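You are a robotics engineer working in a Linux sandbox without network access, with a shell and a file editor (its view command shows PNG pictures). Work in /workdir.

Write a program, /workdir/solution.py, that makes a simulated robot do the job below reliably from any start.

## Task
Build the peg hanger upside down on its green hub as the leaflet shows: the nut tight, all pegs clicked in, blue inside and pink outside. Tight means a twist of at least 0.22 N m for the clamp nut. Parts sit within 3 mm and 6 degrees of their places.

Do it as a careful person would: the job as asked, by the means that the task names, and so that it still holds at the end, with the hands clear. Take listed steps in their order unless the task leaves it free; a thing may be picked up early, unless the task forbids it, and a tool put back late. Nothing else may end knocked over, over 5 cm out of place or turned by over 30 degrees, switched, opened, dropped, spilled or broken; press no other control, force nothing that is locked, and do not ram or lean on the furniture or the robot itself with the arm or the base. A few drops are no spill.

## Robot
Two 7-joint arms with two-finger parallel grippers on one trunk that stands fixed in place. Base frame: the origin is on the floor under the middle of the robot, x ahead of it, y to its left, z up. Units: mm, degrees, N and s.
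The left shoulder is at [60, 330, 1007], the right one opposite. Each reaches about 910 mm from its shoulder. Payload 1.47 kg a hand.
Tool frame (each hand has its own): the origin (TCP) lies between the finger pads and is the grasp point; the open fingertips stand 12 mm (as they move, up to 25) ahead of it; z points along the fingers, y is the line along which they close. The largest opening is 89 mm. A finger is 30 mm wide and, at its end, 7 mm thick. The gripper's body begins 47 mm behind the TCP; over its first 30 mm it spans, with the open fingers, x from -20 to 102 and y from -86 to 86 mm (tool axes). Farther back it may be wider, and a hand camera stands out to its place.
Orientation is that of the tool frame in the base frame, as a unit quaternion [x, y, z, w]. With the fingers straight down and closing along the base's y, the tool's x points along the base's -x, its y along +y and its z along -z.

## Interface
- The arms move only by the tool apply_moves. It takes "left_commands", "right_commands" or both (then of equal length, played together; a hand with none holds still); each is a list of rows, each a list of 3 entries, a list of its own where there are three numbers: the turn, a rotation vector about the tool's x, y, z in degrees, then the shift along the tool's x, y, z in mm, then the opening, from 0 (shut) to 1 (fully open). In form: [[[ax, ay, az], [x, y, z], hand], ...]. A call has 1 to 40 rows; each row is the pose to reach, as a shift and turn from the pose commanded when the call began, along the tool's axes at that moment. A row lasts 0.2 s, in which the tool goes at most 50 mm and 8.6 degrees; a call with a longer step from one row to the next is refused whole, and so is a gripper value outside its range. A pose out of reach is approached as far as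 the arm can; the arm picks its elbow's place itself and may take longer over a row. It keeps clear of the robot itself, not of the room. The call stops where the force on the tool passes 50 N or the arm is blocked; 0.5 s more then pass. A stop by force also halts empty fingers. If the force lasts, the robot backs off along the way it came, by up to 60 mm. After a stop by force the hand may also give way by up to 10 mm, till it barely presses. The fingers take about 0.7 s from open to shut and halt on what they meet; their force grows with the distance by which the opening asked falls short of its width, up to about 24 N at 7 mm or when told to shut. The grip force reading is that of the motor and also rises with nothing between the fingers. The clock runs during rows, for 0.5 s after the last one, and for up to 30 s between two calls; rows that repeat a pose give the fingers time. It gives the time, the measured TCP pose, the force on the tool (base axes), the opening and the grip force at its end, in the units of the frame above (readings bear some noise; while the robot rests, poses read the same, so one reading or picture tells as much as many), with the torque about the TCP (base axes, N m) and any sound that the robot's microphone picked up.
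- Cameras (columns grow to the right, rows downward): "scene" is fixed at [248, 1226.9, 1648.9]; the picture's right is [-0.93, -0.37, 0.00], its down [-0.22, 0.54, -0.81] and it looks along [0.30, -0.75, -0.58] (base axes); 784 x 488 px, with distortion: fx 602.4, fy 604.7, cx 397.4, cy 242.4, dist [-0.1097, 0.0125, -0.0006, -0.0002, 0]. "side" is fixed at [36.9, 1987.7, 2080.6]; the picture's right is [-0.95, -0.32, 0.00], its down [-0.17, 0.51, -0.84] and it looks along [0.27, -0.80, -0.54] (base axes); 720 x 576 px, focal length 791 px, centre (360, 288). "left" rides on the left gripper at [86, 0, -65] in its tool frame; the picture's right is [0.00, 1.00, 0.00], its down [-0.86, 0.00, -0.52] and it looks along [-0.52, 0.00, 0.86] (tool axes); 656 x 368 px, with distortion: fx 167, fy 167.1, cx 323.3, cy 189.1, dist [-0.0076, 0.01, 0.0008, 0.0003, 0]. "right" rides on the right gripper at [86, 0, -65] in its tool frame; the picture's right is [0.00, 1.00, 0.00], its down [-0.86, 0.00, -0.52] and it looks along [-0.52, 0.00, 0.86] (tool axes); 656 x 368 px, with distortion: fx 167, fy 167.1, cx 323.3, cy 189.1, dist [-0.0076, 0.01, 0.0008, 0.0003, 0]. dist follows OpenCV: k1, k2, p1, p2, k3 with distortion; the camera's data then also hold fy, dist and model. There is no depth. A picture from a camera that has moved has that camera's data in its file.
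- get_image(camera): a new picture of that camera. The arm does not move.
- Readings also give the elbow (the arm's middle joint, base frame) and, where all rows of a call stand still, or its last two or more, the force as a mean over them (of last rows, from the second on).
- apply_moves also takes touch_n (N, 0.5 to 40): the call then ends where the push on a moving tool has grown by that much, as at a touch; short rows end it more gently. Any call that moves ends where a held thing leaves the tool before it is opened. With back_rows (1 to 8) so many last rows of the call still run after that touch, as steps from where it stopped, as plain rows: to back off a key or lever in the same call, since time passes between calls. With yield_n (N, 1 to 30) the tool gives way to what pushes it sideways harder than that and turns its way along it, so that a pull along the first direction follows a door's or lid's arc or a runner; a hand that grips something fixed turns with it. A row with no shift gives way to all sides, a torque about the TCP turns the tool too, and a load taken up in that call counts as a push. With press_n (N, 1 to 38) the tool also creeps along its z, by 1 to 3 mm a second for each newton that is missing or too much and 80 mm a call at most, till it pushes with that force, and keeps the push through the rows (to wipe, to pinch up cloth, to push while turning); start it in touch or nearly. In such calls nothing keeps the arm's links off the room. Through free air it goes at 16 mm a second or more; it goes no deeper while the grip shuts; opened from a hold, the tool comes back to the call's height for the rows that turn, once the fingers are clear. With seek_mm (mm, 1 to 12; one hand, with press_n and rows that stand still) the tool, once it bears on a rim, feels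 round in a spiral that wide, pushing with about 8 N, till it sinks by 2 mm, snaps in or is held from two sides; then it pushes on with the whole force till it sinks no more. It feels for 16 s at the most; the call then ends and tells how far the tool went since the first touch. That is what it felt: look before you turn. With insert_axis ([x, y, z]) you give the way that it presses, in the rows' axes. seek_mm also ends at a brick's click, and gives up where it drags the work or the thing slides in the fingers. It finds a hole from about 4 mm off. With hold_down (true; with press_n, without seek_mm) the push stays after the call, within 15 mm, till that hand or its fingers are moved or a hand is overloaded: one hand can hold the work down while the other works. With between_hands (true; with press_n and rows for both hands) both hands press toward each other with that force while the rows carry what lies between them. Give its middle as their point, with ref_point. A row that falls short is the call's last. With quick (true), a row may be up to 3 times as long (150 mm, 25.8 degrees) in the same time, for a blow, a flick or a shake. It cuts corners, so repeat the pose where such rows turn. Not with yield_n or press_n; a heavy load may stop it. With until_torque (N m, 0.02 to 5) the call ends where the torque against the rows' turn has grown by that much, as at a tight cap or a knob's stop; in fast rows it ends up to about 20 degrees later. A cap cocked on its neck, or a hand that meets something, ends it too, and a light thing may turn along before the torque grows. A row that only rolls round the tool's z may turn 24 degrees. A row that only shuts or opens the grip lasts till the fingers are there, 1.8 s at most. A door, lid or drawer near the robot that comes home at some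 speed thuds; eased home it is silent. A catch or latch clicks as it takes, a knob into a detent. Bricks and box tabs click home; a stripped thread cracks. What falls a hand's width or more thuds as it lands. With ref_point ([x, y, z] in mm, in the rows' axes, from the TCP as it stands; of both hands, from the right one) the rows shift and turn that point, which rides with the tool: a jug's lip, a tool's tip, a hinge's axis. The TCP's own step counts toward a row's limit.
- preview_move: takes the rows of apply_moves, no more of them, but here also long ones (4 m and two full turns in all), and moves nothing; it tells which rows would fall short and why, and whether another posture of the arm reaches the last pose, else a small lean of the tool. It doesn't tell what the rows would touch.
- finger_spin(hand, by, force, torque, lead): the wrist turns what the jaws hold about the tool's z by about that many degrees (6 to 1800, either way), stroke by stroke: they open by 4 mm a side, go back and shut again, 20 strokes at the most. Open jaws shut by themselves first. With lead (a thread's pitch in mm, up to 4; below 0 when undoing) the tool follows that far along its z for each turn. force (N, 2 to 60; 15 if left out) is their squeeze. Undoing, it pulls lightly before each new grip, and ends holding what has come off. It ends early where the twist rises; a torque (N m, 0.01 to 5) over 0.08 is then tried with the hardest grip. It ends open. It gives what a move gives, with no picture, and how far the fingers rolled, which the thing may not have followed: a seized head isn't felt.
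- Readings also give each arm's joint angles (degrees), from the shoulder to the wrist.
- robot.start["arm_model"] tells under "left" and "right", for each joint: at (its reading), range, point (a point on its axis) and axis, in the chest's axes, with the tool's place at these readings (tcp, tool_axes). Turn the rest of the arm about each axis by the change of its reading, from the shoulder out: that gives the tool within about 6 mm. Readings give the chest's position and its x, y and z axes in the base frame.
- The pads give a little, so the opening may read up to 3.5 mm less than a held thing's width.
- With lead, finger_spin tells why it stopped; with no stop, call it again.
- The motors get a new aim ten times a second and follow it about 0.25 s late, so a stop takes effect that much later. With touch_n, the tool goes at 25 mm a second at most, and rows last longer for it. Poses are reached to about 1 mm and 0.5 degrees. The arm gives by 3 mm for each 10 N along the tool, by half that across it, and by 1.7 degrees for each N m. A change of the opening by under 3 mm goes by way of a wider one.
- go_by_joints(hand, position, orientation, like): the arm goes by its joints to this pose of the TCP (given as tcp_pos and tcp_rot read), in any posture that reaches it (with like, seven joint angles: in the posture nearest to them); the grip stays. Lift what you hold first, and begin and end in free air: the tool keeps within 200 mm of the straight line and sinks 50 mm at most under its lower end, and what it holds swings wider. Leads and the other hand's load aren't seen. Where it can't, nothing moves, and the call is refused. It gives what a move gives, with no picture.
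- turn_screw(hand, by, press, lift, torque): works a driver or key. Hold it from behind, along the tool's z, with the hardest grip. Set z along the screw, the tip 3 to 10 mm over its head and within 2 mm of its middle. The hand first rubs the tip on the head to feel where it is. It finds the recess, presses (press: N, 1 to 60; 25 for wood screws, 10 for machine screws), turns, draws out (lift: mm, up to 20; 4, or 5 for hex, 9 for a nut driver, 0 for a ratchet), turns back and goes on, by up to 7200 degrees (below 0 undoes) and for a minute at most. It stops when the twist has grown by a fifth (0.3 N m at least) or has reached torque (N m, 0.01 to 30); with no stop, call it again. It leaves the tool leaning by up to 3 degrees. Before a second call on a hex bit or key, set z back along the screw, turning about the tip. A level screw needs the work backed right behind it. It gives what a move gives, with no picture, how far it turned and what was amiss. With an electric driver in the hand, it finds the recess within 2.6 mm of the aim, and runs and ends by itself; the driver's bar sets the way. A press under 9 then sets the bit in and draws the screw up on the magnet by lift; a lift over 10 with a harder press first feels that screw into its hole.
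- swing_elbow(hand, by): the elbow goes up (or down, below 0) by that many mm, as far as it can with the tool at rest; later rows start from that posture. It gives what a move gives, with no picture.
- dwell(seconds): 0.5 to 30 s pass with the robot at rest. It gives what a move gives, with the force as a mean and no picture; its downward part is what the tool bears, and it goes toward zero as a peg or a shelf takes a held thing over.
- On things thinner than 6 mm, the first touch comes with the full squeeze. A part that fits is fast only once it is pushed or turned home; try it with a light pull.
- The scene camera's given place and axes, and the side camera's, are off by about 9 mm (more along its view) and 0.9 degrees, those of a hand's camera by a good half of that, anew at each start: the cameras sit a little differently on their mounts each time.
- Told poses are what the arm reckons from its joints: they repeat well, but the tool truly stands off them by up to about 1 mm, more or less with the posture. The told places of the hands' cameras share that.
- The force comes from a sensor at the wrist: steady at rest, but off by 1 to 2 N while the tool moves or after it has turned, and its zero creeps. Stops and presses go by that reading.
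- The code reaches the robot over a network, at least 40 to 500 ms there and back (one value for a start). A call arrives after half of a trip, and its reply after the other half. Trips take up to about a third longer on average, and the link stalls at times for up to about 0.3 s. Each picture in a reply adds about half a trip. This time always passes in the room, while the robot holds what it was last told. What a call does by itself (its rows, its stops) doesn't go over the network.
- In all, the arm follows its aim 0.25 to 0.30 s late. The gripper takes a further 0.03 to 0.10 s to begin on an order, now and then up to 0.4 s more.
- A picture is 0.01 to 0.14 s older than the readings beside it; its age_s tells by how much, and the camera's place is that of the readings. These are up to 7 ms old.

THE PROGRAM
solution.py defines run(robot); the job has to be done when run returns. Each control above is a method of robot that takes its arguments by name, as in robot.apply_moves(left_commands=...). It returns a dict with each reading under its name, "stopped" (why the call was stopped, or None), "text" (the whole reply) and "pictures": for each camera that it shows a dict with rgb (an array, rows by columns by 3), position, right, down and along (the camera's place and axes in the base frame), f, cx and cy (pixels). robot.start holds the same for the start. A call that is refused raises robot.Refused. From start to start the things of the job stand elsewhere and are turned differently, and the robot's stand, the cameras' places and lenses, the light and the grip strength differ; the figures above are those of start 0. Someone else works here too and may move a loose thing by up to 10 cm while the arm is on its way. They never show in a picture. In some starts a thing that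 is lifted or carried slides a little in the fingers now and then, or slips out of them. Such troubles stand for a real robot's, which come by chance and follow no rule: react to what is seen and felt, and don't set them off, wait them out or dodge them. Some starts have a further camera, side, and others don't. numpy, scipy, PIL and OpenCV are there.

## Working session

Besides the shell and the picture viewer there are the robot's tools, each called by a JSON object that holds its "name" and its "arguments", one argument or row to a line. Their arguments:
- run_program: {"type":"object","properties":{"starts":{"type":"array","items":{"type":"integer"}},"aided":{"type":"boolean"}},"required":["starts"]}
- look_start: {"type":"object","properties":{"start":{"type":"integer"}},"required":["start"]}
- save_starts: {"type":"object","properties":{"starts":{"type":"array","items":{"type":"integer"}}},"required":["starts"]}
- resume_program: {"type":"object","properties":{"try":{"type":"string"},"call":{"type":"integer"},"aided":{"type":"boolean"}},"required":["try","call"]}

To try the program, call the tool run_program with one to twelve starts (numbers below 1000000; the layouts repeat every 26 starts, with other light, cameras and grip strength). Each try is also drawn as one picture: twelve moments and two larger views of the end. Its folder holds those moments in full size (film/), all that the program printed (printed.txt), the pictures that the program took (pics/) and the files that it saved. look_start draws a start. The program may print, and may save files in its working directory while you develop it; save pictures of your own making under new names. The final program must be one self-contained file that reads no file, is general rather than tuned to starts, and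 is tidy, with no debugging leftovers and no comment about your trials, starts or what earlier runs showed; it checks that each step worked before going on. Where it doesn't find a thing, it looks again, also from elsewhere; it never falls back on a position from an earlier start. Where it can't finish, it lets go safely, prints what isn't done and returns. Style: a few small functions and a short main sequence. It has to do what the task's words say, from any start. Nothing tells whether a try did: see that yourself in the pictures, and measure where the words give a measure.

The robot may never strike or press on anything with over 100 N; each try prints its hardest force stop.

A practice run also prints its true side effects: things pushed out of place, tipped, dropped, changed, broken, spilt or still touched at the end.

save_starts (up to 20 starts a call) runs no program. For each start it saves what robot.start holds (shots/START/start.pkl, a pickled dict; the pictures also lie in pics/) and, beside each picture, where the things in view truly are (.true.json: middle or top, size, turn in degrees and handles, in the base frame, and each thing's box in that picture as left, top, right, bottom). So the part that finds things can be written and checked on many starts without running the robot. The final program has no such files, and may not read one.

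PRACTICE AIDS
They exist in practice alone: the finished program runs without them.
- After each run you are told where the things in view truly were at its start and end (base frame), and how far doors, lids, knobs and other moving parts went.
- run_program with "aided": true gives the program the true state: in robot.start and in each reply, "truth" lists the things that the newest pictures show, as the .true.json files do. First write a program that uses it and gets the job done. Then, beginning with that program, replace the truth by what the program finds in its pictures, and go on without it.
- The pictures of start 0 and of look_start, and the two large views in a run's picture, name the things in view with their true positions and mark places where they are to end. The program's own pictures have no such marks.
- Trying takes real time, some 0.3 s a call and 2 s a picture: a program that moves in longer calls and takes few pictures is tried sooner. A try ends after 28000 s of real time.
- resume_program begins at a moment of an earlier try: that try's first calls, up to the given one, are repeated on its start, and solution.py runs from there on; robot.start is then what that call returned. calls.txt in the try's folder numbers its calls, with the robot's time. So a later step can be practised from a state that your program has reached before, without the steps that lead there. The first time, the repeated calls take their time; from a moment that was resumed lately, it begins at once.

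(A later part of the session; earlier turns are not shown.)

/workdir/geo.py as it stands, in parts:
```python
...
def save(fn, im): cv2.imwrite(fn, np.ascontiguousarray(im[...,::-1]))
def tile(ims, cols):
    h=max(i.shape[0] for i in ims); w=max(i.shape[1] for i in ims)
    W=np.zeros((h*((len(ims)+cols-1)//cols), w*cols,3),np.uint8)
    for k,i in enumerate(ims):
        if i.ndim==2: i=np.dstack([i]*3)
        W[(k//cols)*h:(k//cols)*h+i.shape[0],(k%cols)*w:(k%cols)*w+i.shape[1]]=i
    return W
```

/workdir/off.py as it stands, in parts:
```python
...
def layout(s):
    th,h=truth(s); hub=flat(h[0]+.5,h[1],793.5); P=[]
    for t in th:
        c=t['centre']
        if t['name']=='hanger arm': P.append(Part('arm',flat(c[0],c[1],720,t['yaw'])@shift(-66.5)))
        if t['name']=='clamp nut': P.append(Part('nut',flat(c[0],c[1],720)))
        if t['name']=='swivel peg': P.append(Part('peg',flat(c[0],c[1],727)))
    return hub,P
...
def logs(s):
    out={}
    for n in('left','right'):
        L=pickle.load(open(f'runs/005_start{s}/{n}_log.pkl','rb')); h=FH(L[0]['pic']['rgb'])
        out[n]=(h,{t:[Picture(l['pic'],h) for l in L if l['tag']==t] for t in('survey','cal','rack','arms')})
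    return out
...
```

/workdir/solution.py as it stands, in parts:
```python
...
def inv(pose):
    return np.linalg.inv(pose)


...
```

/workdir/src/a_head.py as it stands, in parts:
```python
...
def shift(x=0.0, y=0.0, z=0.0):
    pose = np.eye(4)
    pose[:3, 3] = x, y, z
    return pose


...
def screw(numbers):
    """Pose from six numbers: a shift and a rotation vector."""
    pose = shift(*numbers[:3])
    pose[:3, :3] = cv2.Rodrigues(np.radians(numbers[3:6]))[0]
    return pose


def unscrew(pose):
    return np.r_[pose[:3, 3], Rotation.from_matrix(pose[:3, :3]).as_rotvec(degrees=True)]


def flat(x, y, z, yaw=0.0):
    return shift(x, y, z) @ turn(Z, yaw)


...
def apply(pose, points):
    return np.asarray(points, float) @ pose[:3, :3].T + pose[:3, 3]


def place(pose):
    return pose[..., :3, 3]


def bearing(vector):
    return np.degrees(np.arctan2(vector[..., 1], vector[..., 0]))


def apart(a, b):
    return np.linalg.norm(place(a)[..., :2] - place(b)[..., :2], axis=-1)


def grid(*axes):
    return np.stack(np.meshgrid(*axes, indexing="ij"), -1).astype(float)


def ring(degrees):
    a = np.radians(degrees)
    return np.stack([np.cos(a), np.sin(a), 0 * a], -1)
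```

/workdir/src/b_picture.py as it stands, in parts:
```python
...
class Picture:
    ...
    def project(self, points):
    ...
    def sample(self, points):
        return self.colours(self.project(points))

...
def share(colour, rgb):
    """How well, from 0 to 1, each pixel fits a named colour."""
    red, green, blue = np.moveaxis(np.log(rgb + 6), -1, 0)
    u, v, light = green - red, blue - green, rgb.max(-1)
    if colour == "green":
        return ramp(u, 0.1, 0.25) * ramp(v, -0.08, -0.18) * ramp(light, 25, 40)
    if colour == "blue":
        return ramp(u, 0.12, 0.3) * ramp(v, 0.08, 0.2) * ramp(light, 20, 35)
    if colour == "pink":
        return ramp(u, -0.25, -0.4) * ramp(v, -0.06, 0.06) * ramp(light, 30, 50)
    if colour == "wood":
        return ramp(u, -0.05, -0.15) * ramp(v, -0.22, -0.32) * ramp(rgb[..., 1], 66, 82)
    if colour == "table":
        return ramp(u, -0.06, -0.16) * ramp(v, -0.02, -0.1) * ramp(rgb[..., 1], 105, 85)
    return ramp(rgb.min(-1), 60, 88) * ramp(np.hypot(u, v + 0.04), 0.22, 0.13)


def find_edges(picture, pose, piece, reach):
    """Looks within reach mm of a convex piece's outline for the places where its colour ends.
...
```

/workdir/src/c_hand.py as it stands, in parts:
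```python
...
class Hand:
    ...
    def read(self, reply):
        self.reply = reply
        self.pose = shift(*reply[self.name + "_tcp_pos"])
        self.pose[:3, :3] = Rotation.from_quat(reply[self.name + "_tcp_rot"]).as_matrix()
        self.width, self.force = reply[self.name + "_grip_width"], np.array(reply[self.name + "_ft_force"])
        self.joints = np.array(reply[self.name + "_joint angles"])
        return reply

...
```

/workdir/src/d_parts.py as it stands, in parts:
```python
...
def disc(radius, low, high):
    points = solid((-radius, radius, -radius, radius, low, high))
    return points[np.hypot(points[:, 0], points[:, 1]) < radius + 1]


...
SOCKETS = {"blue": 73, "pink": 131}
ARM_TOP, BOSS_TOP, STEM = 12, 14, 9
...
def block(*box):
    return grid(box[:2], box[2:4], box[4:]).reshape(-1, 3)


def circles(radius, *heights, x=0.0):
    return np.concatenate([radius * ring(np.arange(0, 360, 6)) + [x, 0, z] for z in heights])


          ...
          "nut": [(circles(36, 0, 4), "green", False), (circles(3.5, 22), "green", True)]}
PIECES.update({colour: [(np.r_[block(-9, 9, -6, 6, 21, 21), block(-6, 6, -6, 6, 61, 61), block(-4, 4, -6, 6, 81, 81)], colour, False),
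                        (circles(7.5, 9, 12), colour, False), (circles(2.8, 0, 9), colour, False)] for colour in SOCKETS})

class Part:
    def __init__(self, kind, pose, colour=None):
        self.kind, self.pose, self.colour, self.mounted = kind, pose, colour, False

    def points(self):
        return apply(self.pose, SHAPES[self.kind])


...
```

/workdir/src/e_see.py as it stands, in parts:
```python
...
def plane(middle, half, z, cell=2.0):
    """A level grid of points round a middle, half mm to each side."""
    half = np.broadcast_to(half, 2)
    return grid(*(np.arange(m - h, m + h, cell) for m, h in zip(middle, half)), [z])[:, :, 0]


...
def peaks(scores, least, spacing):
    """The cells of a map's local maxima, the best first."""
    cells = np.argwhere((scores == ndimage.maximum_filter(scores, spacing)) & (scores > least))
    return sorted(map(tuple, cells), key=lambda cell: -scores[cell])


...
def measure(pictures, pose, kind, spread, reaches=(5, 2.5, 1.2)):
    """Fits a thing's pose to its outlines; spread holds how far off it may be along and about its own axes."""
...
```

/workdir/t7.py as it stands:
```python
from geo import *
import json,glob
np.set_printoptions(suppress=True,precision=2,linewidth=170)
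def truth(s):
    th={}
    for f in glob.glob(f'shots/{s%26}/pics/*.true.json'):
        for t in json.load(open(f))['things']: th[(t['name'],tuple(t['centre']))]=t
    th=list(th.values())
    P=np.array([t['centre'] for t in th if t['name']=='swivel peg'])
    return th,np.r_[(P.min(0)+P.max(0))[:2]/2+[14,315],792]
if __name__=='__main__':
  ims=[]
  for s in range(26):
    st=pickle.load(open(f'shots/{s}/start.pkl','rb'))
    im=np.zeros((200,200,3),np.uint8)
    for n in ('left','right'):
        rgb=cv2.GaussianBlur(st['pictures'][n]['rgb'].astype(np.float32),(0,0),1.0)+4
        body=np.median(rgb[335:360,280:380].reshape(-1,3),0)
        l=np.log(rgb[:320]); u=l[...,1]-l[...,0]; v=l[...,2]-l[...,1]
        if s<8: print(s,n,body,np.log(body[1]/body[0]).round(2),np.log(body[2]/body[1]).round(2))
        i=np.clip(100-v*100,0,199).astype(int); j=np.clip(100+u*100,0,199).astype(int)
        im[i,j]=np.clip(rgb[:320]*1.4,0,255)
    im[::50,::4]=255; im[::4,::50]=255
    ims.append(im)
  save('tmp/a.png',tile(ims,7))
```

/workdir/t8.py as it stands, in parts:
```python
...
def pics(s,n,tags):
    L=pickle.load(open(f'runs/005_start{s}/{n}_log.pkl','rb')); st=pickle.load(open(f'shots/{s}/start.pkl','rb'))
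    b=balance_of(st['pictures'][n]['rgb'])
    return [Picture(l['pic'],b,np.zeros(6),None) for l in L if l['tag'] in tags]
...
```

View /workdir/start0/pics/000_scene.png

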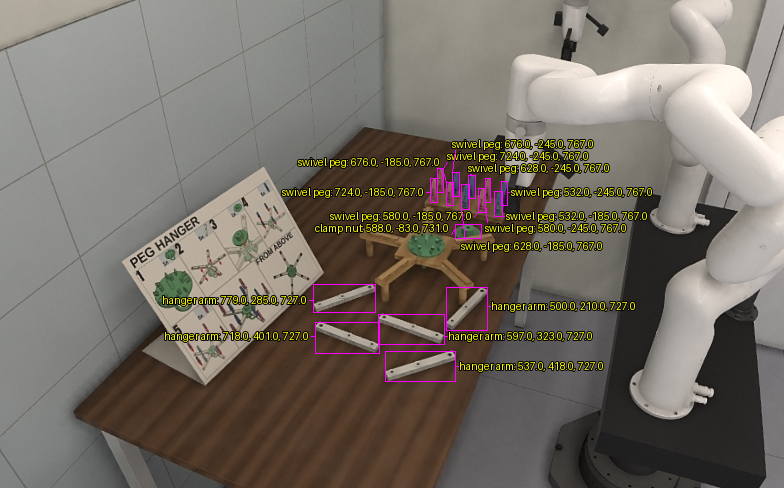

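```bash
cd /workdir && cat dev.py t11.py t14.py && cat > t19.py <<'E'
from off import *
for s in range(26):
    hub,P=layout(s)
    print(s,place(hub)[:2].round(),'nut',[ (place(p.pose)[:2]).round() for p in P if p.kind=='nut'],'arms',[np.r_[place(p.pose@shift(66.5))[:2],bearing(p.pose[:3,0])].round().astype(int).tolist() for p in P if p.kind=='arm'])
E
python t19.py
```

```text
import pickle,json,glob,numpy as np,cv2
np.set_printoptions(suppress=True,precision=2,linewidth=170)
from geo import save,tile
from t7 import truth
def load_src(g,*names):
    for n in names:
        for f in sorted(glob.glob(f'src/{n}_*.py')): exec(compile(open(f).read(),f,'exec'),g)
def balance_of(rgb):
    b=np.median(rgb[335:360,280:380].reshape(-1,3),0); return b[1]/b
from dev import *
load_src(globals(),'a','b','c','d')
import time
class R: start=pickle.load(open('shots/0/start.pkl','rb'))
H=[Hand(R,n) for n in('left','right')]
def sin(a): return np.sin(np.radians(a))
def layout(s):
    th,h=truth(s); hub=flat(h[0]+.5,h[1],793.5); P=[]
    for t in th:
        c=t['centre']
        if t['name']=='hanger arm': P.append(Part('arm',flat(c[0],c[1],720,t['yaw'])@shift(-66.5)))
        if t['name']=='clamp nut': P.append(Part('nut',flat(c[0],c[1],720)))
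        if t['name']=='swivel peg': P.append(Part('peg',flat(c[0],c[1],727)))
    return hub,P
if __name__=='__main__':
  for s in range(26):
    hub,P=layout(s)
    pts=np.concatenate([apply(hub,JIG)]+[p.points() for p in P]); top=Heights(pts,720)
    pts2=np.concatenate([pts]+[apply(hub@k@shift(27.5),SHAPES['arm']) for k in SPOKES]); top2=Heights(pts2,720)
    G=[(abs(x-50)/10+abs(t)/8+2*(side==0),x,side,t) for x in range(38,140,8) for side in(180,0) for t in(0,10,-10,20,-20,30,-30,40,50)]; G.sort()
    g=np.array([shift(x,0,2.5+16*abs(sin(t)))@pointing(side,t)@shift(z=-24) for _,x,side,t in G]); body=gripper(32)
    okp=np.array([[h.solve(hub@k@shift(27.5)@g)[1] for k in SPOKES] for h in H])
    line=f'{s} hub {place(hub)[:2].round()} '
    for p in P:
        if p.kind=='arm':
            free=np.array([top2.room(p.pose@x,body)>1.5 for x in g])
            ok=np.array([h.solve(p.pose@g)[1]&free for h in H])
            both=(ok[:,None]&okp).any(0)
            under=Heights(apply(hub,JIG),720).room(shift(z=1)@p.pose,SHAPES['arm'])<0
            line+=' | '+('U' if under else '')+(''.join(str(k) if b.any() else '.' for k,b in enumerate(both)))+(str(G[ok.any(0).argmax()][1:]).replace(' ','') if ok.any() else ' NONE '+str((p.pose@shift(66.5))[:2,3].round())+str(bearing(p.pose[:3,0]).round()))
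    nut=[p for p in P if p.kind=='nut'][0]
    N=[(t,y) for t in(0,10,20,30,40) for y in range(0,360,15)]
    g=np.array([shift(z=6.5+16*abs(sin(t)))@pointing(y,t)@shift(z=-23.5) for t,y in N]); body=gripper(48)
    for tp in (top,top2):
        free=np.array([tp.room(nut.pose@x,body)>1.5 for x in g]); ok=np.array([h.solve(nut.pose@g)[1]&free for h in H])
        okh=np.array([h.solve(hub@shift(z=55)@pointing(0))[1][0] for h in H])
        line+=' || nut '+' '.join(f"{n}{'*' if w else ''}{N[o.argmax()][0] if o.any() else '-'}" for n,o,w in zip('LR',ok,okh))
    line+=' U' if Heights(apply(hub,JIG),720).room(shift(z=1)@nut.pose,SHAPES['nut'])<0 else ''
    print(line)
from t11 import *
import itertools,sys
def cos(a): return np.cos(np.radians(a))
C=[]
for x,side,t,r,w in itertools.product(range(-8,143,10),(180,0),(0,12,-12,24,-24,36,-36,48,58),(0,8,-8,16,-16),(0,15,-15,30,-30,45,-45)):
    C.append((abs(x-52)/20+abs(t)/8+(side==0)+abs(r)/2+abs(w)/5+10*(x<38),x,side,t,r,w))
C.sort(); print(len(C))
def op(w): return round(18/cos(w)+30*np.tan(np.radians(abs(w)))+9)
g=np.array([shift(x,0,2.5+15*abs(sin(t))+(op(w)/2+7)*abs(sin(r)))@turn(Z,w)@pointing(side,t)@turn(X,r)@shift(z=-24) for _,x,side,t,r,w in C])
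body={w:gripper(op(w)) for w in(0,15,30,45)}
for s in (2,3,7,11,12,16,20,22,23,25,21,15,10):
    hub,P=layout(s)
    pts=np.concatenate([apply(hub,JIG)]); 
    pts2=np.concatenate([pts]+[apply(hub@k@shift(27.5),SHAPES['arm']) for k in SPOKES])
    for p in P:
        if p.kind!='arm': continue
        res=[]
        for q in (pts,pts2):
            top=Heights(np.concatenate([q]+[o.points() for o in P if o is not p]),720); f=None
            for i0 in range(0,len(C),600):
                T=p.pose@g[i0:i0+600]; ok=np.array([h.solve(T)[1] for h in H])
                for i in np.flatnonzero(ok.any(0)):
                    if top.room(T[i],body[abs(C[i0+i][5])])>1.5: f=('LR'[ok[:,i].argmax()],)+C[i0+i][1:]; break
                if f: break
            res.append(f)
        if any(r is None or r[4] or r[5] or abs(r[3])>30 or r[1]<38 for r in res): print(s,(p.pose@shift(66.5))[:2,3].round(),res)
0 [642. 100.] nut [array([588., -83.])] arms [[537, 418, 44], [597, 323, 175], [500, 210, 75], [718, 401, 175], [779, 285, 51]]
1 [642.  50.] nut [array([572., -91.])] arms [[475, 412, 70], [578, 201, -100], [622, 415, 157], [780, 361, 108], [753, 191, -99]]
2 [542.   0.] nut [array([ 464., -173.])] arms [[378, 383, 81], [451, 347, 94], [501, 318, -95], [586, 279, 97], [479, 130, 1]]
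3 [442.  50.] nut [array([693.,   9.])] arms [[339, 467, 19], [399, 168, 178], [380, 262, -6], [562, 181, 37], [491, 327, -97]]
4 [642.   0.] nut [array([ 519., -198.])] arms [[574, 166, -161], [802, 331, -113], [784, 102, 129], [461, 100, -99], [683, 301, -97]]
5 [542. 100.] nut [array([473., -95.])] arms [[386, 477, 70], [447, 447, 90], [434, 262, -78], [675, 219, -95], [533, 413, 112]]
6 [492.   0.] nut [array([ 420., -158.])] arms [[500, 424, -81], [308, 273, -84], [455, 182, -96], [639, 44, 27], [634, 177, 40]]
7 [692.   0.] nut [array([573.,  21.])] arms [[608, 346, -7], [869, 300, 87], [611, 167, -60], [732, 339, 91], [806, 216, 77]]
8 [542.  50.] nut [array([ 430., -125.])] arms [[449, 212, -154], [405, 415, -61], [501, 368, 94], [607, 423, 166], [636, 268, 91]]
9 [642. 150.] nut [array([610.,  33.])] arms [[481, 486, 85], [582, 331, -177], [560, 465, 72], [662, 518, 98], [766, 410, -81]]
10 [592. -50.] nut [array([419., -62.])] arms [[753, 96, 83], [548, 266, 85], [706, 228, -14], [459, 113, 165], [596, 108, -90]]
11 [692.   0.] nut [array([ 659., -468.])] arms [[497, 388, 91], [713, 118, -166], [590, 267, -13], [832, 352, 91], [802, 235, 174]]
12 [642.  50.] nut [array([ 615., -120.])] arms [[476, 253, 97], [733, 113, 76], [471, 489, -102], [609, 190, -22], [679, 347, -44]]
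13 [642. 150.] nut [array([ 572., -345.])] arms [[530, 357, 120], [771, 404, 93], [613, 464, 91], [670, 496, 92], [720, 459, 84]]
14 [642. -50.] nut [array([525., -49.])] arms [[504, 348, 76], [800, 202, -79], [603, 109, 86], [618, 299, 88], [703, 289, -99]]
15 [642. -50.] nut [array([ 616., -188.])] arms [[466, 60, 72], [582, 206, -127], [793, 19, 125], [672, 243, -100], [765, 348, 80]]
16 [642.  50.] nut [array([564., 181.])] arms [[523, 516, 98], [541, 364, -158], [665, 454, 87], [742, 123, 89], [774, 331, 85]]
17 [592.   0.] nut [array([790., -83.])] arms [[537, 173, -170], [552, 393, -125], [420, 282, -90], [718, 128, -84], [694, 394, -132]]
18 [592. 150.] nut [array([ 408., -157.])] arms [[504, 353, -155], [481, 533, -101], [626, 484, 73], [720, 301, 97], [755, 532, -106]]
19 [542.   0.] nut [array([750., -63.])] arms [[384, -26, 79], [490, 175, -121], [413, 283, -91], [666, 140, 86], [669, 394, -132]]
20 [692. 100.] nut [array([575., -76.])] arms [[563, 252, 51], [693, 343, 66], [862, 359, -89], [578, 521, 146], [780, 313, -105]]
21 [442.  50.] nut [array([ 602., -135.])] arms [[527, 209, -78], [453, 256, -96], [595, 208, 95], [299, 395, -104], [396, 426, -91]]
22 [692. -50.] nut [array([544., -29.])] arms [[588, 280, 49], [708, 125, -82], [712, 340, 80], [815, 259, -60], [823, -139, -124]]
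23 [642.  50.] nut [array([542.,  51.])] arms [[457, 316, 99], [607, 376, -86], [546, 414, -75], [781, 175, -103], [728, 351, 118]]
24 [642.   0.] nut [array([ 605., -478.])] arms [[478, 399, -85], [587, 206, -71], [587, 396, -110], [662, 322, 89], [706, 292, -87]]
25 [692.   0.] nut [array([ 610., -188.])] arms [[527, 87, -101], [657, 118, -11], [771, 138, -88], [663, 336, 126], [560, 321, 80]]
```

```bash
cd /workdir && cat > t20.py <<'E'
from off import *
D=logs(0)
ims=[np.clip(p.rgb*1.3,0,255).astype(np.uint8) for p in D['right'][1]['rack']+D['right'][1]['survey']]
for p in D['right'][1]['rack']+D['right'][1]['survey']: print(place(p.pose),p.pose[:3,2])
save('tmp/a.png',tile(ims,2))
E
python t20.py
```

```text
[ 672.4 -205.7 1006.9] [-0.19 -0.04 -0.98]
[ 574.1 -109.4  966.7] [ 0.24 -0.48 -0.84]
[ 619.5 -333.9  967.1] [ 0.04  0.54 -0.84]
[ 579.5 -329.8 1099.6] [ 0. -0. -1.]
[ 581.9  -50.8 1098.7] [-0.01  0.   -1.  ]
```

View /workdir/tmp/a.png

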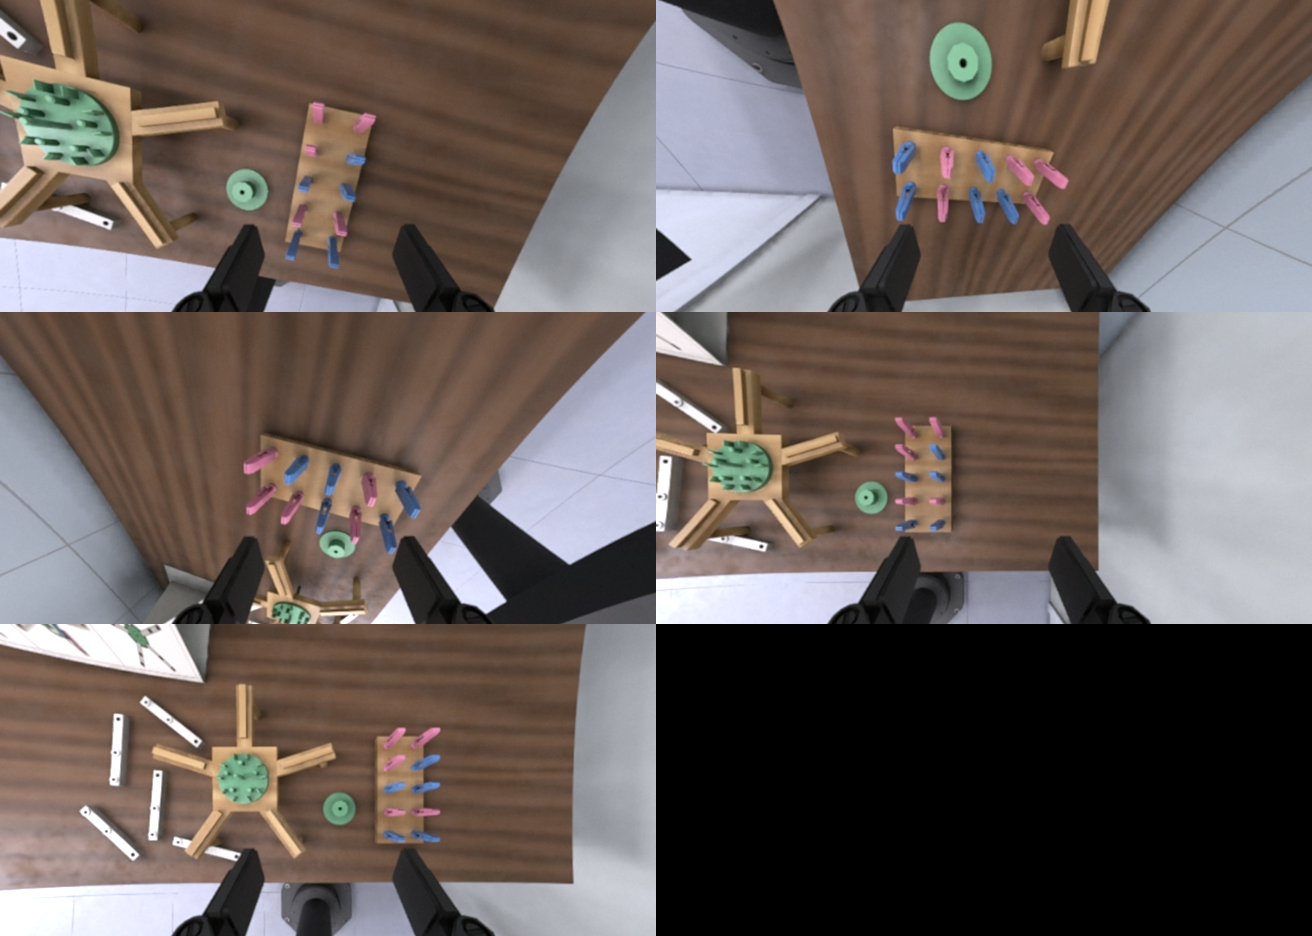

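```bash
cd /workdir && cat > t20.py <<'E'
from off import *
L=pickle.load(open('runs/010_start0/log.pkl','rb'))
print([(i,l['tag']) for i,l in enumerate(L)]); print(L[0].keys())
P=pickle.load(open('runs/012_start0/pics.pkl','rb')); print(len(P))
ims=[cv2.resize(p['pic']['rgb'][60:300,200:450],None,fx=2.4,fy=2.4,interpolation=cv2.INTER_CUBIC) for p in P[:6]]
save('tmp/a.png',tile(ims,3))
E
python t20.py; head -30 runs/012_start0/trace.txt
```

```text
[(0, 'over0'), (1, 'left0'), (2, 'over1'), (3, 'left1'), (4, 'over2'), (5, 'left2'), (6, 'over3'), (7, 'left3'), (8, 'over4'), (9, 'left4'), (10, 'nutpre'), (11, 'nutshut'), (12, 'nutheld'), (13, 'nutover'), (14, 'nuttouch'), (15, 'nutseek'), (16, 'spin0'), (17, 'spin1'), (18, 'spin2'), (19, 'spin3'), (20, 'spin4'), (21, 'spin5'), (22, 'nutleft'), (23, 'nutleft2'), (24, 'pegpre0'), (25, 'pegheld0'), (26, 'pegover0'), (27, 'pegtouch0'), (28, 'pegseek0'), (29, 'pegleft0'), (30, 'pegpre1'), (31, 'pegheld1')]
dict_keys(['tag', 'hand', 'pic', 'tool', 'w', 'truth'])
6
1 426.2 go_by l  {'position': [400.0, 400.0, 1050.0]} [399.5, 400.2, 1049.8] F [0.4, -0.7, -0.6] w 49.8  
2 428.8 go_by r  {'position': [560.0, -100.0, 900.0]} [559.9, -101.0, 899.8] F [0.4, 0.7, -1.4] w 88.9  
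3 430.0 go_by r  {'position': [580.0, -245.0, 942.0]} [579.8, -246.8, 942.2] F [-0.1, 0.2, -1.4] w 88.9  
4 432.5 apply r 5r  [580.9, -243.6, 817.2] F [0.2, 0.3, -0.8] w 29.6  
5 434.3 apply r 5r  [580.2, -245.5, 772.4] F [-0.1, 0.6, -1.1] w 29.6  
6 435.4 apply r 1r  [579.7, -244.8, 772.4] F [0.0, 0.3, -0.7] w 12.2  
7 437.4 apply r 6r  [579.5, -245.4, 951.3] F [-0.1, 0.0, -1.1] w 12.2  
8 439.9 go_by r  {'position': [695.6, -49.45, 949.0]} [695.4, -48.9, 949.0] F [0.6, 0.1, -1.1] w 12.2  
9 441.5 apply r 4r  [695.9, -49.8, 857.7] F [0.0, 0.7, -1.0] w 12.2  
10 pic right 0 
   # over [696.0, -49.0, 853.0] 812.0 0 below 45.7
   # goal [695.60260612 -49.45378752 844.        ]
11 445.9 apply r 18r {'touch_n': 4} [695.8, -49.2, 844.1] F [0.0, -0.1, 0.3] w 12.2 ['heard: snap', 'stopped in row 17 (right hand): TOUCH'] 
12 pic right 1 
   # pushed [696.0, -49.0, 840.0] 799.0 0 below 45.1
13 447.6 apply r 1r  [695.8, -49.2, 844.2] F [-0.2, -0.2, 0.1] w 30.4  
14 448.9 apply r 3r  [695.1, -49.5, 919.0] F [-0.2, 0.2, -0.6] w 30.4  
15 pic right 2 
   # left [696.0, -49.0, 840.0] 799.0 0 below 120.0
16 450.3 apply r 2r  [695.5, -49.2, 949.2] F [-0.2, 0.3, -0.4] w 30.4  
17 453.0 go_by r  {'position': [532.0, -245.0, 942.0]} [532.3, -244.7, 942.4] F [0.0, 0.2, 0.7] w 30.4  
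18 454.7 apply r 5r  [531.8, -244.6, 816.7] F [0.2, 0.2, 0.0] w 30.4  
19 456.4 apply r 5r  [531.6, -245.5, 772.2] F [-0.1, -0.3, 0.3] w 30.4  
20 457.7 apply r 1r  [531.5, -245.6, 772.2] F [-0.2, 0.2, 0.2] w 12.2  
21 459.7 apply r 6r  [531.9, -244.5, 951.8] F [0.0, -0.1, -0.3] w 12.2  
22 461.5 go_by r  {'position': [563.56, 37.4, 949.0]} [563.8, 38.4, 949.1] F [-0.2, 0.1, 0.5] w 12.2  
23 463.1 apply r 4r  [563.3, 36.0, 857.4] F [-0.1, 0.3, 0.8] w 12.2  
24 pic right 3 
   # over [563.0, 36.0, 853.0] 812.0 0 below 45.4
   # goal [563.56169734  37.39910186 844.        ]
```

View /workdir/tmp/a.png

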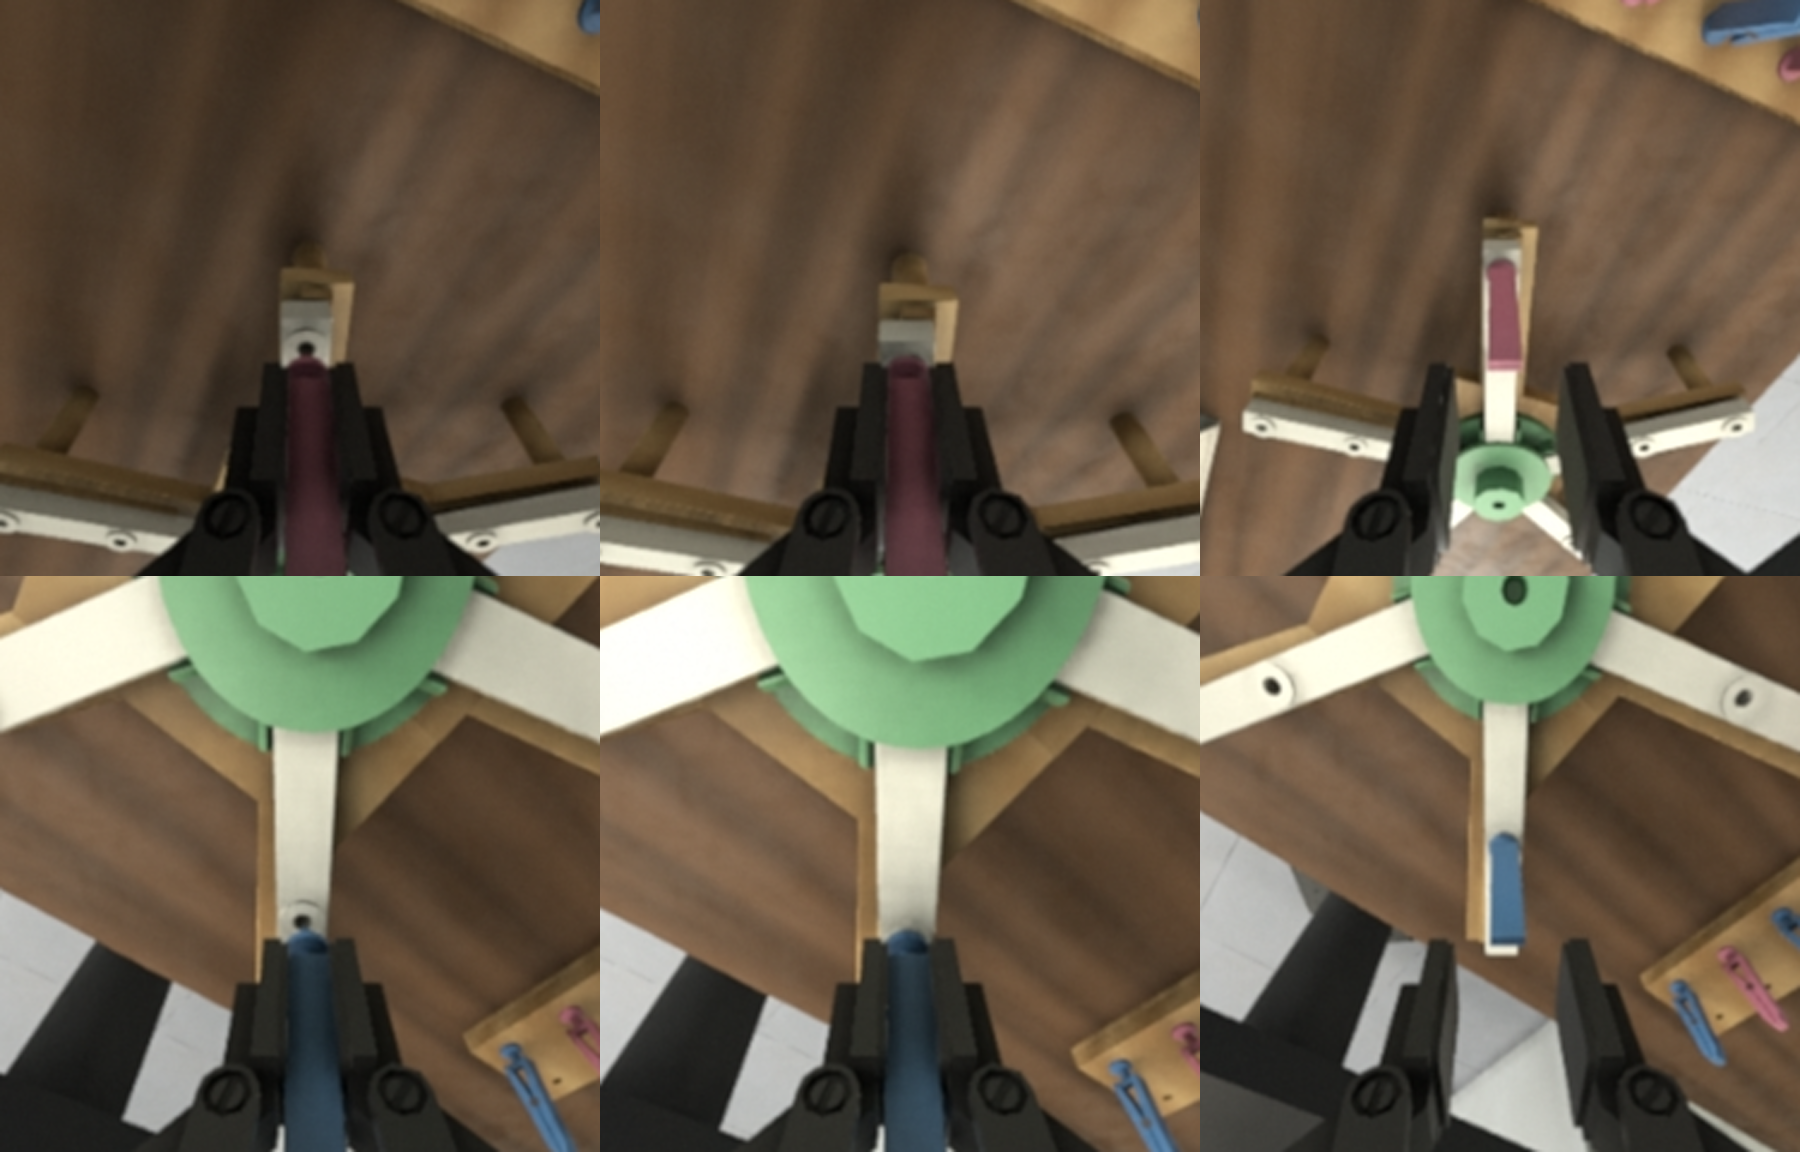

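```bash
cd /workdir && cat > t20.py <<'E'
from off import *
C=pickle.load(open('tmp/cal2.pkl','rb'))
D=logs(0); h,pp=D['right']; hub,P=layout(0)
ims=[]
for p in pp['rack'][1:]:
    p.pose=p.told@screw(C[0,'right'])
    for q in P:
        if q.kind=='peg' and q.pose[1,3]>-200 and q.pose[0,3]<640:
            pts=grid([0],np.arange(0,1),np.arange(0,1))
            zs,xs=np.meshgrid(np.arange(95,-10,-.2),np.arange(-25,25,.2),indexing='ij')
            y=6*np.sign(p.pose[1,3]-q.pose[1,3])
            im=np.clip(p.sample(apply(q.pose,np.stack([xs,0*xs+y,zs],-1)))*1.3,0,255).astype(np.uint8)
            im[25::50,::6]=255; im[::6,25::50]=255
            ims.append(im)
save('tmp/a.png',tile(ims,6))
E
python t20.py
```

```text
(no output)
```

View /workdir/tmp/a.png

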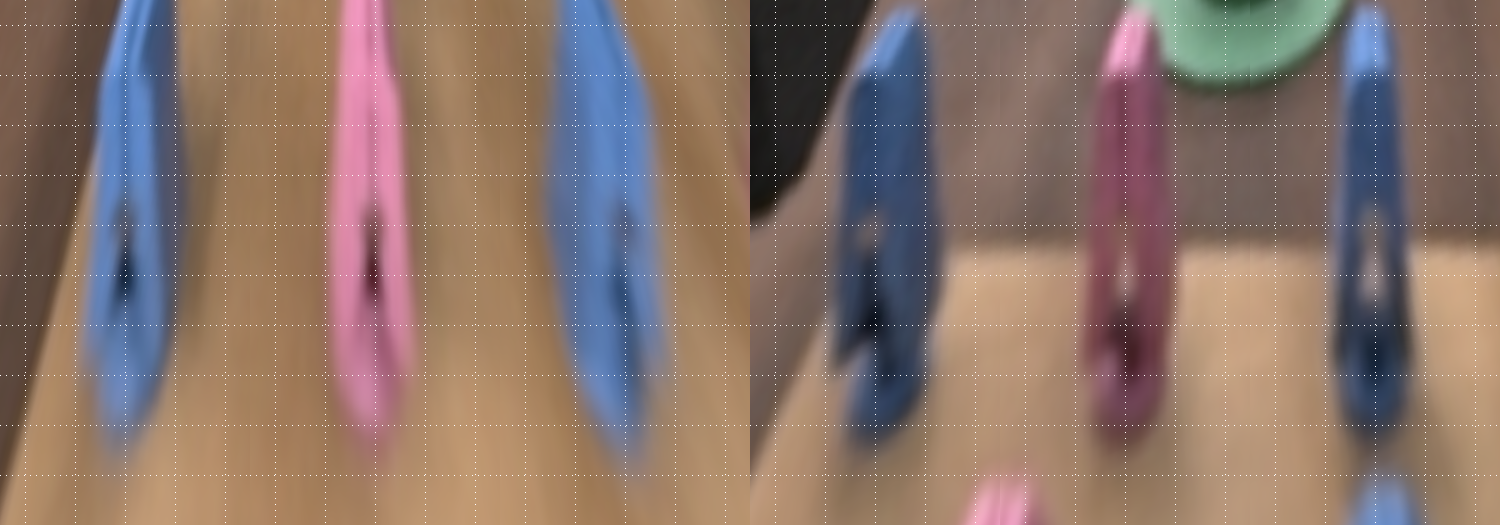

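```bash
cd /workdir && cat >> src/e_see.py <<'E'


def find_pegs(pictures, points, colour):
    """Pegs that stand upright: their colour fills the same upright line in all pictures."""
    column = np.mean([[share(colour, p.sample(points + z * Z)) for z in range(20, 81, 10)] for p in pictures], (0, 1))
    scores, found = ndimage.gaussian_filter(column, 1), []
    for cell in peaks(scores, 0.6, 13):
        ways = [measure(pictures, flat(*points[cell], yaw), colour, (3, 3, 0, 0, 0, 20)) for yaw in (0, 60, 120)]
        pose, met = max(ways, key=lambda way: way[1][0])
        found += [pose] * bool(met[0] > 0.4)
    return found
E
cat > t20.py <<'E'
from off import *
C=pickle.load(open('tmp/cal2.pkl','rb'))
def mk(a): 
    return np.r_[block(-a[0],a[0],-a[3],a[3],a[4],a[4]),block(-a[1],a[1],-a[3],a[3],55,55),block(-a[2],a[2],-a[3],a[3],a[5],a[5]),circles(a[6],9,12)]
for s in(0,3,7,11,12,22):
    D=logs(s); h,pp=D['right']; hub,P=layout(s)
    pics=pp['rack']
    for p in pics+pp['survey']: p.pose=p.told@screw(C[s,'right'])
    pts=plane(place(hub)[:2]+[0,-300],(200,120),727)
    t=time.time(); F=[(f,c) for c in SOCKETS for f in find_pegs(pics,pts,c)]
    E=np.array([unscrew(inv(min((q.pose for q in P if q.kind=='peg'),key=lambda q:apart(q,f)))@f)[[0,1,5]] for f,c in F])
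    E[:,2]=(E[:,2]+90)%180-90
    print(s,len(F),E.mean(0),E.std(0),round(time.time()-t,1))
    a=np.array([9,6.5,4,6,21,81,7.5])
    for it in range(4):
        # fit dims: edges of the hull, residual via recomputed hull distance
        ed=[(p,f,find_edges(p,f,(mk(a),c,False),2)) for p in pics for f,c in F]
        def res(a):
            r=[]
            for p,f,(pt,px,out,good) in ed:
                uv=p.project(apply(f,mk(a))); r.append(((px[good]*out[good]).sum(1)-(out[good]@uv.T).max(1)))
            return np.concatenate(r)
        o=least_squares(res,a,loss='soft_l1',f_scale=.3); a=o.x
    print('   ',a,np.median(abs(o.fun)))
E
python t20.py
```

```text
0 9 [-0.42  0.09 -1.09] [0.31 0.41 4.02] 2.3
    [ 8.48  6.14  3.53  6.01 24.85 80.37  6.56] 0.22805732584555471
3 7 [ 0.1  -0.05 -1.64] [0.18 0.29 2.27] 1.5
    [ 8.71 -5.32  3.27  6.16 26.71 81.49  6.24] 0.3021307320725555
7 10 [-0.64  0.22  2.02] [ 0.46  0.57 28.56] 2.5
    [ 8.32  5.34  3.49  6.17 22.5  80.1   6.58] 0.25615333955045116
11 10 [-0.03  0.66 -3.32] [0.28 0.35 3.79] 2.1
    [ 8.22  6.    3.74  6.19 25.77 79.71  6.92] 0.26228610982225575
12 7 [-0.63  0.14 -6.23] [0.28 0.17 5.5 ] 1.6
    [ 8.49  6.11  3.56  6.01 22.22 80.04  6.72] 0.27756698481891817
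22 8 [ 0.22 -0.36 -0.14] [0.33 0.37 5.08] 1.8
    [ 8.21  6.39  3.3   5.99 29.82 79.86  7.2 ] 0.2376730690395732
```

```bash
cd /workdir && python - <<'E'
import re
s=open('src/d_parts.py').read()
a=s.index('PIECES.update'); b=s.index('class Part')
s=s[:a]+'''PIECES.update({colour: [(np.r_[circles(6.7, STEM, 12), block(-8.5, 8.5, -6, 6, 23, 23), block(-3.5, 3.5, -6, 6, 80.3, 80.3)], colour, False)]
               for colour in SOCKETS})


'''+s[b:]
open('src/d_parts.py','w').write(s)
E
cat > t20.py <<'E'
from off import *
C=pickle.load(open('tmp/cal2.pkl','rb'))
ims=[]
for s in(0,3,7,11,12,22):
    D=logs(s); h,pp=D['right']; hub,P=layout(s)
    pics=pp['rack']
    for p in pics+pp['survey']: p.pose=p.told@screw(C[s,'right'])
    for p in pics+pp['survey'][:1]:
        im=np.clip(p.rgb*1.3,0,255); c=p.project(place(hub)+[-15,-315,-30]).astype(int); 
        m=np.dstack([share('pink',p.rgb),0*p.rgb[...,0],share('blue',p.rgb)])*255
        cr=lambda a:np.pad(a,((100,100),(100,100),(0,0)))[c[1]+10:c[1]+190,c[0]:c[0]+200].astype(np.uint8)
        ims+=[cr(im),cr(m)]
save('tmp/a.png',tile(ims,8))
E
python t20.py
```

```text
(no output)
```

View /workdir/tmp/a.png

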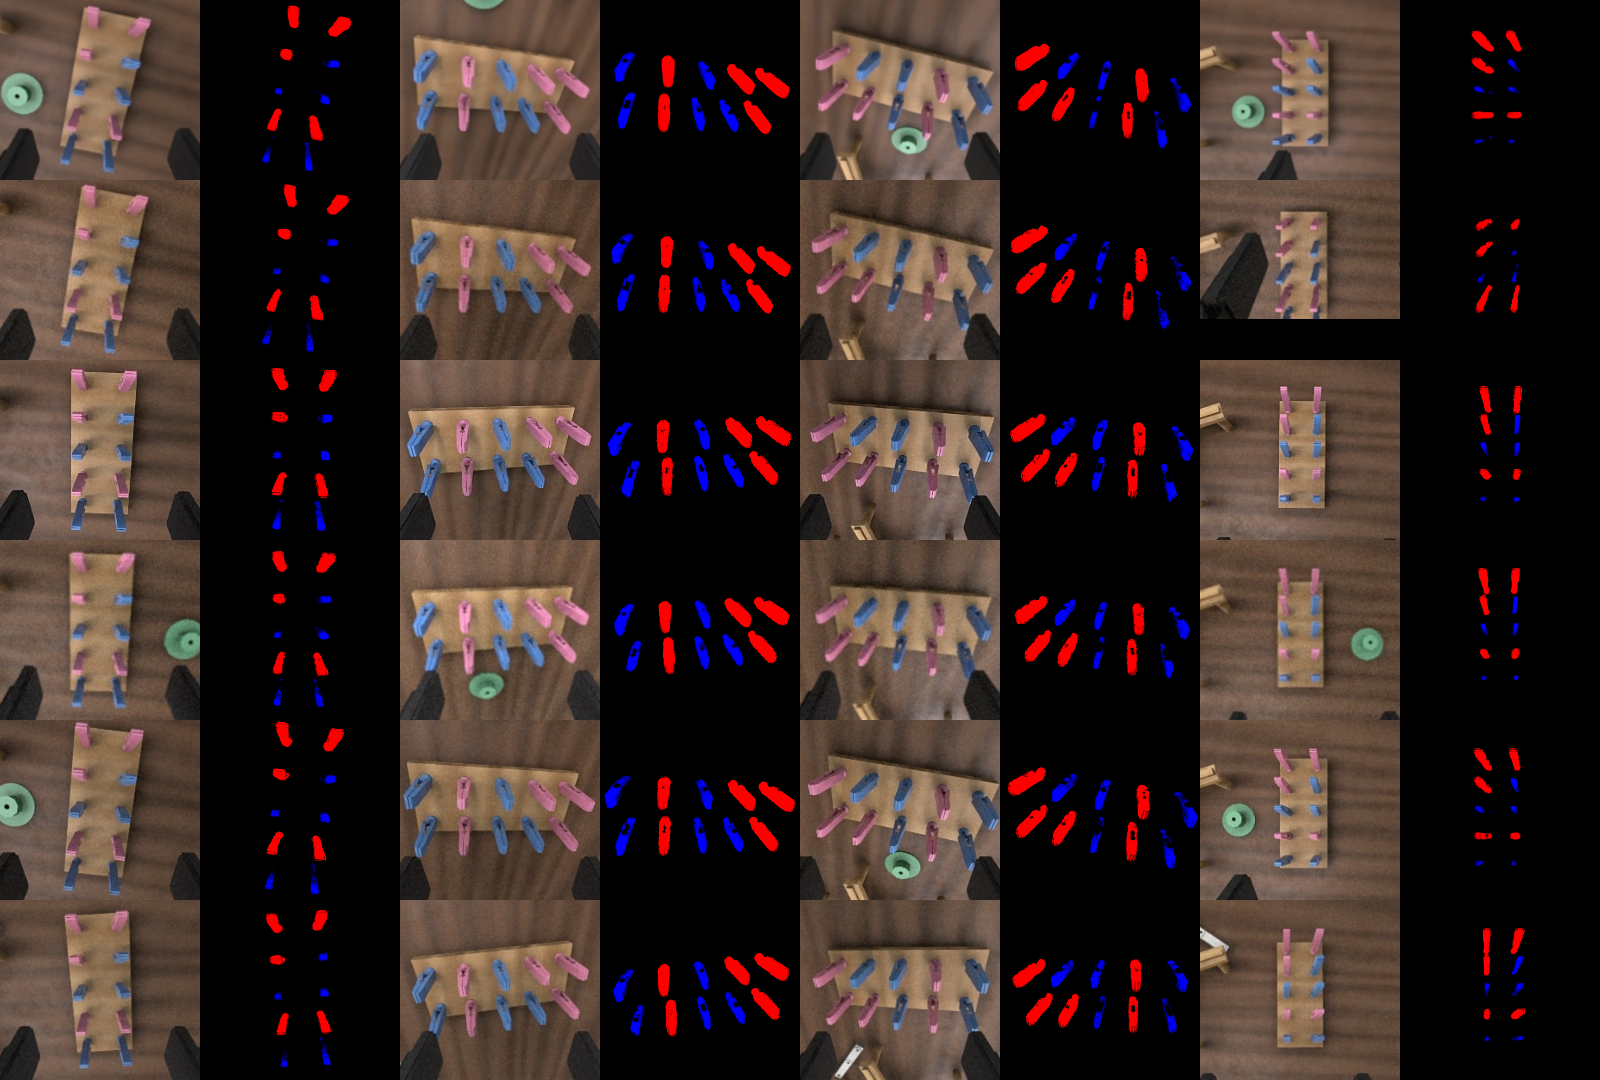

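```bash
cd /workdir && sed -i 's/return ramp(u, 0.12, 0.3) \* ramp(v, 0.08, 0.2) \* ramp(light, 20, 35)/return ramp(u + v, 0.08, 0.25) * ramp(v, 0, 0.08) * ramp(u, -0.04, 0.04) * ramp(light, 20, 35)/' src/b_picture.py && cat > t20.py <<'E'
from off import *
C=pickle.load(open('tmp/cal2.pkl','rb'))
for s in(0,3,7,11,12,22):
    D=logs(s); h,pp=D['right']; hub,P=layout(s)
    for p in pp['rack']+pp['survey']: p.pose=p.told@screw(C[s,'right'])
    for pics in (pp['rack'],pp['survey']):
        pts=plane(place(hub)[:2]+[0,-300],(200,120),727)
        t=time.time(); F=[(f,c) for c in SOCKETS for f in find_pegs(pics,pts,c)]
        E=np.array([unscrew(inv(min((q.pose for q in P if q.kind=='peg'),key=lambda q:apart(q,f)))@f)[[0,1,5]] for f,c in F])
        E[:,2]=(E[:,2]+90)%180-90
        print(s,len(F),E.mean(0),E.std(0),round(time.time()-t,1))
E
python t20.py
```

```text
0 10 [-0.51  0.02  0.43] [0.15 0.37 2.88] 0.9
0 10 [-0.46  0.39 -2.98] [0.4  0.61 7.44] 0.7
3 10 [-0.11  0.17  1.02] [0.36 0.2  2.9 ] 1.0
3 5 [-0.89  0.39 -9.64] [ 0.75  0.45 14.64] 0.4
7 10 [-0.73  0.15 -1.18] [0.31 0.31 3.85] 0.9
7 10 [-1.47 -0.2  -2.59] [0.25 0.3  2.74] 0.6
11 10 [-0.19  0.72 -0.33] [0.22 0.27 3.09] 0.9
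11 10 [ 0.58  1.13 -2.05] [0.27 0.55 4.01] 0.6
12 10 [-0.93  0.32 -1.14] [0.24 0.16 3.92] 0.9
12 10 [-1.38 -0.34 -1.51] [0.3  0.26 3.85] 0.7
22 10 [ 0.05 -0.3  -0.14] [0.29 0.25 2.64] 0.9
22 10 [-0.15 -0.15  2.92] [ 0.24  0.22 24.18] 0.6
```

```bash
cd /workdir; time python t14.py; cat > t21.py <<'E'
from off import *
ims=[]
for s in range(26):
    hub,P=layout(s); im=np.zeros((330,440,3),np.uint8)
    def draw(pts,c):
        q=((np.array([place(hub)[0]+330,place(hub)[1]+560])-pts[:,:2])/2).astype(int); ok=(q>=0).all(1)&(q[:,0]<330)&(q[:,1]<440)
        for d in((0,0),(1,0),(0,1),(1,1)): im[np.minimum(q[ok,0]+d[0],329),np.minimum(q[ok,1]+d[1],439)]=c
    for p in P:
        draw(p.points(),dict(arm=(255,255,255),nut=(0,255,0),peg=(255,0,255))[p.kind])
        if p.kind=='arm': draw(apply(p.pose,disc(4,0,1)),(255,0,0))
    J=apply(hub,JIG); o=im.copy(); draw(J,(160,110,50)); im[:]=im*.6+o*.4; draw(J[J[:,2]<740],(255,200,0))
    for y in(330,-330): draw(722*ring(np.arange(-90,90,.5))+[60,y,0],(0,120,255))
    cv2.putText(im,str(s),(5,20),0,.7,(255,255,0),2); im[0]=im[:,0]=90; ims.append(im)
save('tmp/a.png',tile([ims[i] for i in(2,3,7,9,10,11,12,14,15,16,17,19,20,22,23,25)],4))
E
python t21.py
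```

```text
10080
2 [479. 130.] [('R', 52, 180, 0, 8, 0), ('L', 82, 180, 0, 0, 15)]
3 [399. 168.] [('L', 52, 180, 0, -8, 0), ('L', 52, 180, 0, -8, 0)]
7 [869. 300.] [('L', 52, 0, 36, 0, -45), ('L', 52, 0, 36, 0, -45)]
7 [806. 216.] [('L', 52, 180, 0, 8, 0), ('L', 52, 180, 0, 8, 0)]
11 [713. 118.] [('L', 102, 180, 0, -8, 0), ('L', 102, 180, 12, -8, -15)]
11 [832. 352.] [('L', 52, 180, 0, 16, 0), ('L', 52, 180, 0, 16, 0)]
12 [733. 113.] [('L', 142, 180, 24, 8, -15), ('L', 142, 180, 48, 8, 0)]
16 [742. 123.] [('L', 72, 180, 12, -8, 15), ('L', 142, 180, 48, 0, 0)]
20 [862. 359.] [('L', 52, 180, 12, -16, -15), ('L', 52, 180, 12, -16, -15)]
22 [ 823. -139.] [('R', 62, 180, 24, 0, 0), ('R', 42, 180, 24, 0, -15)]
23 [781. 175.] [('L', 82, 180, 0, -8, 0), ('L', 82, 180, 0, -8, 0)]
25 [657. 118.] [('L', 52, 0, 0, -8, 0), ('L', 62, 0, 0, -8, 0)]
25 [771. 138.] [('L', 2, 180, 0, 0, 0), ('L', 2, 180, 0, 0, 0)]
21 [527. 209.] [('L', 122, 180, 0, 8, 0), ('L', 42, 180, -12, 0, -30)]
real	0m21.873s
user	0m21.560s
sys	0m0.076s
```

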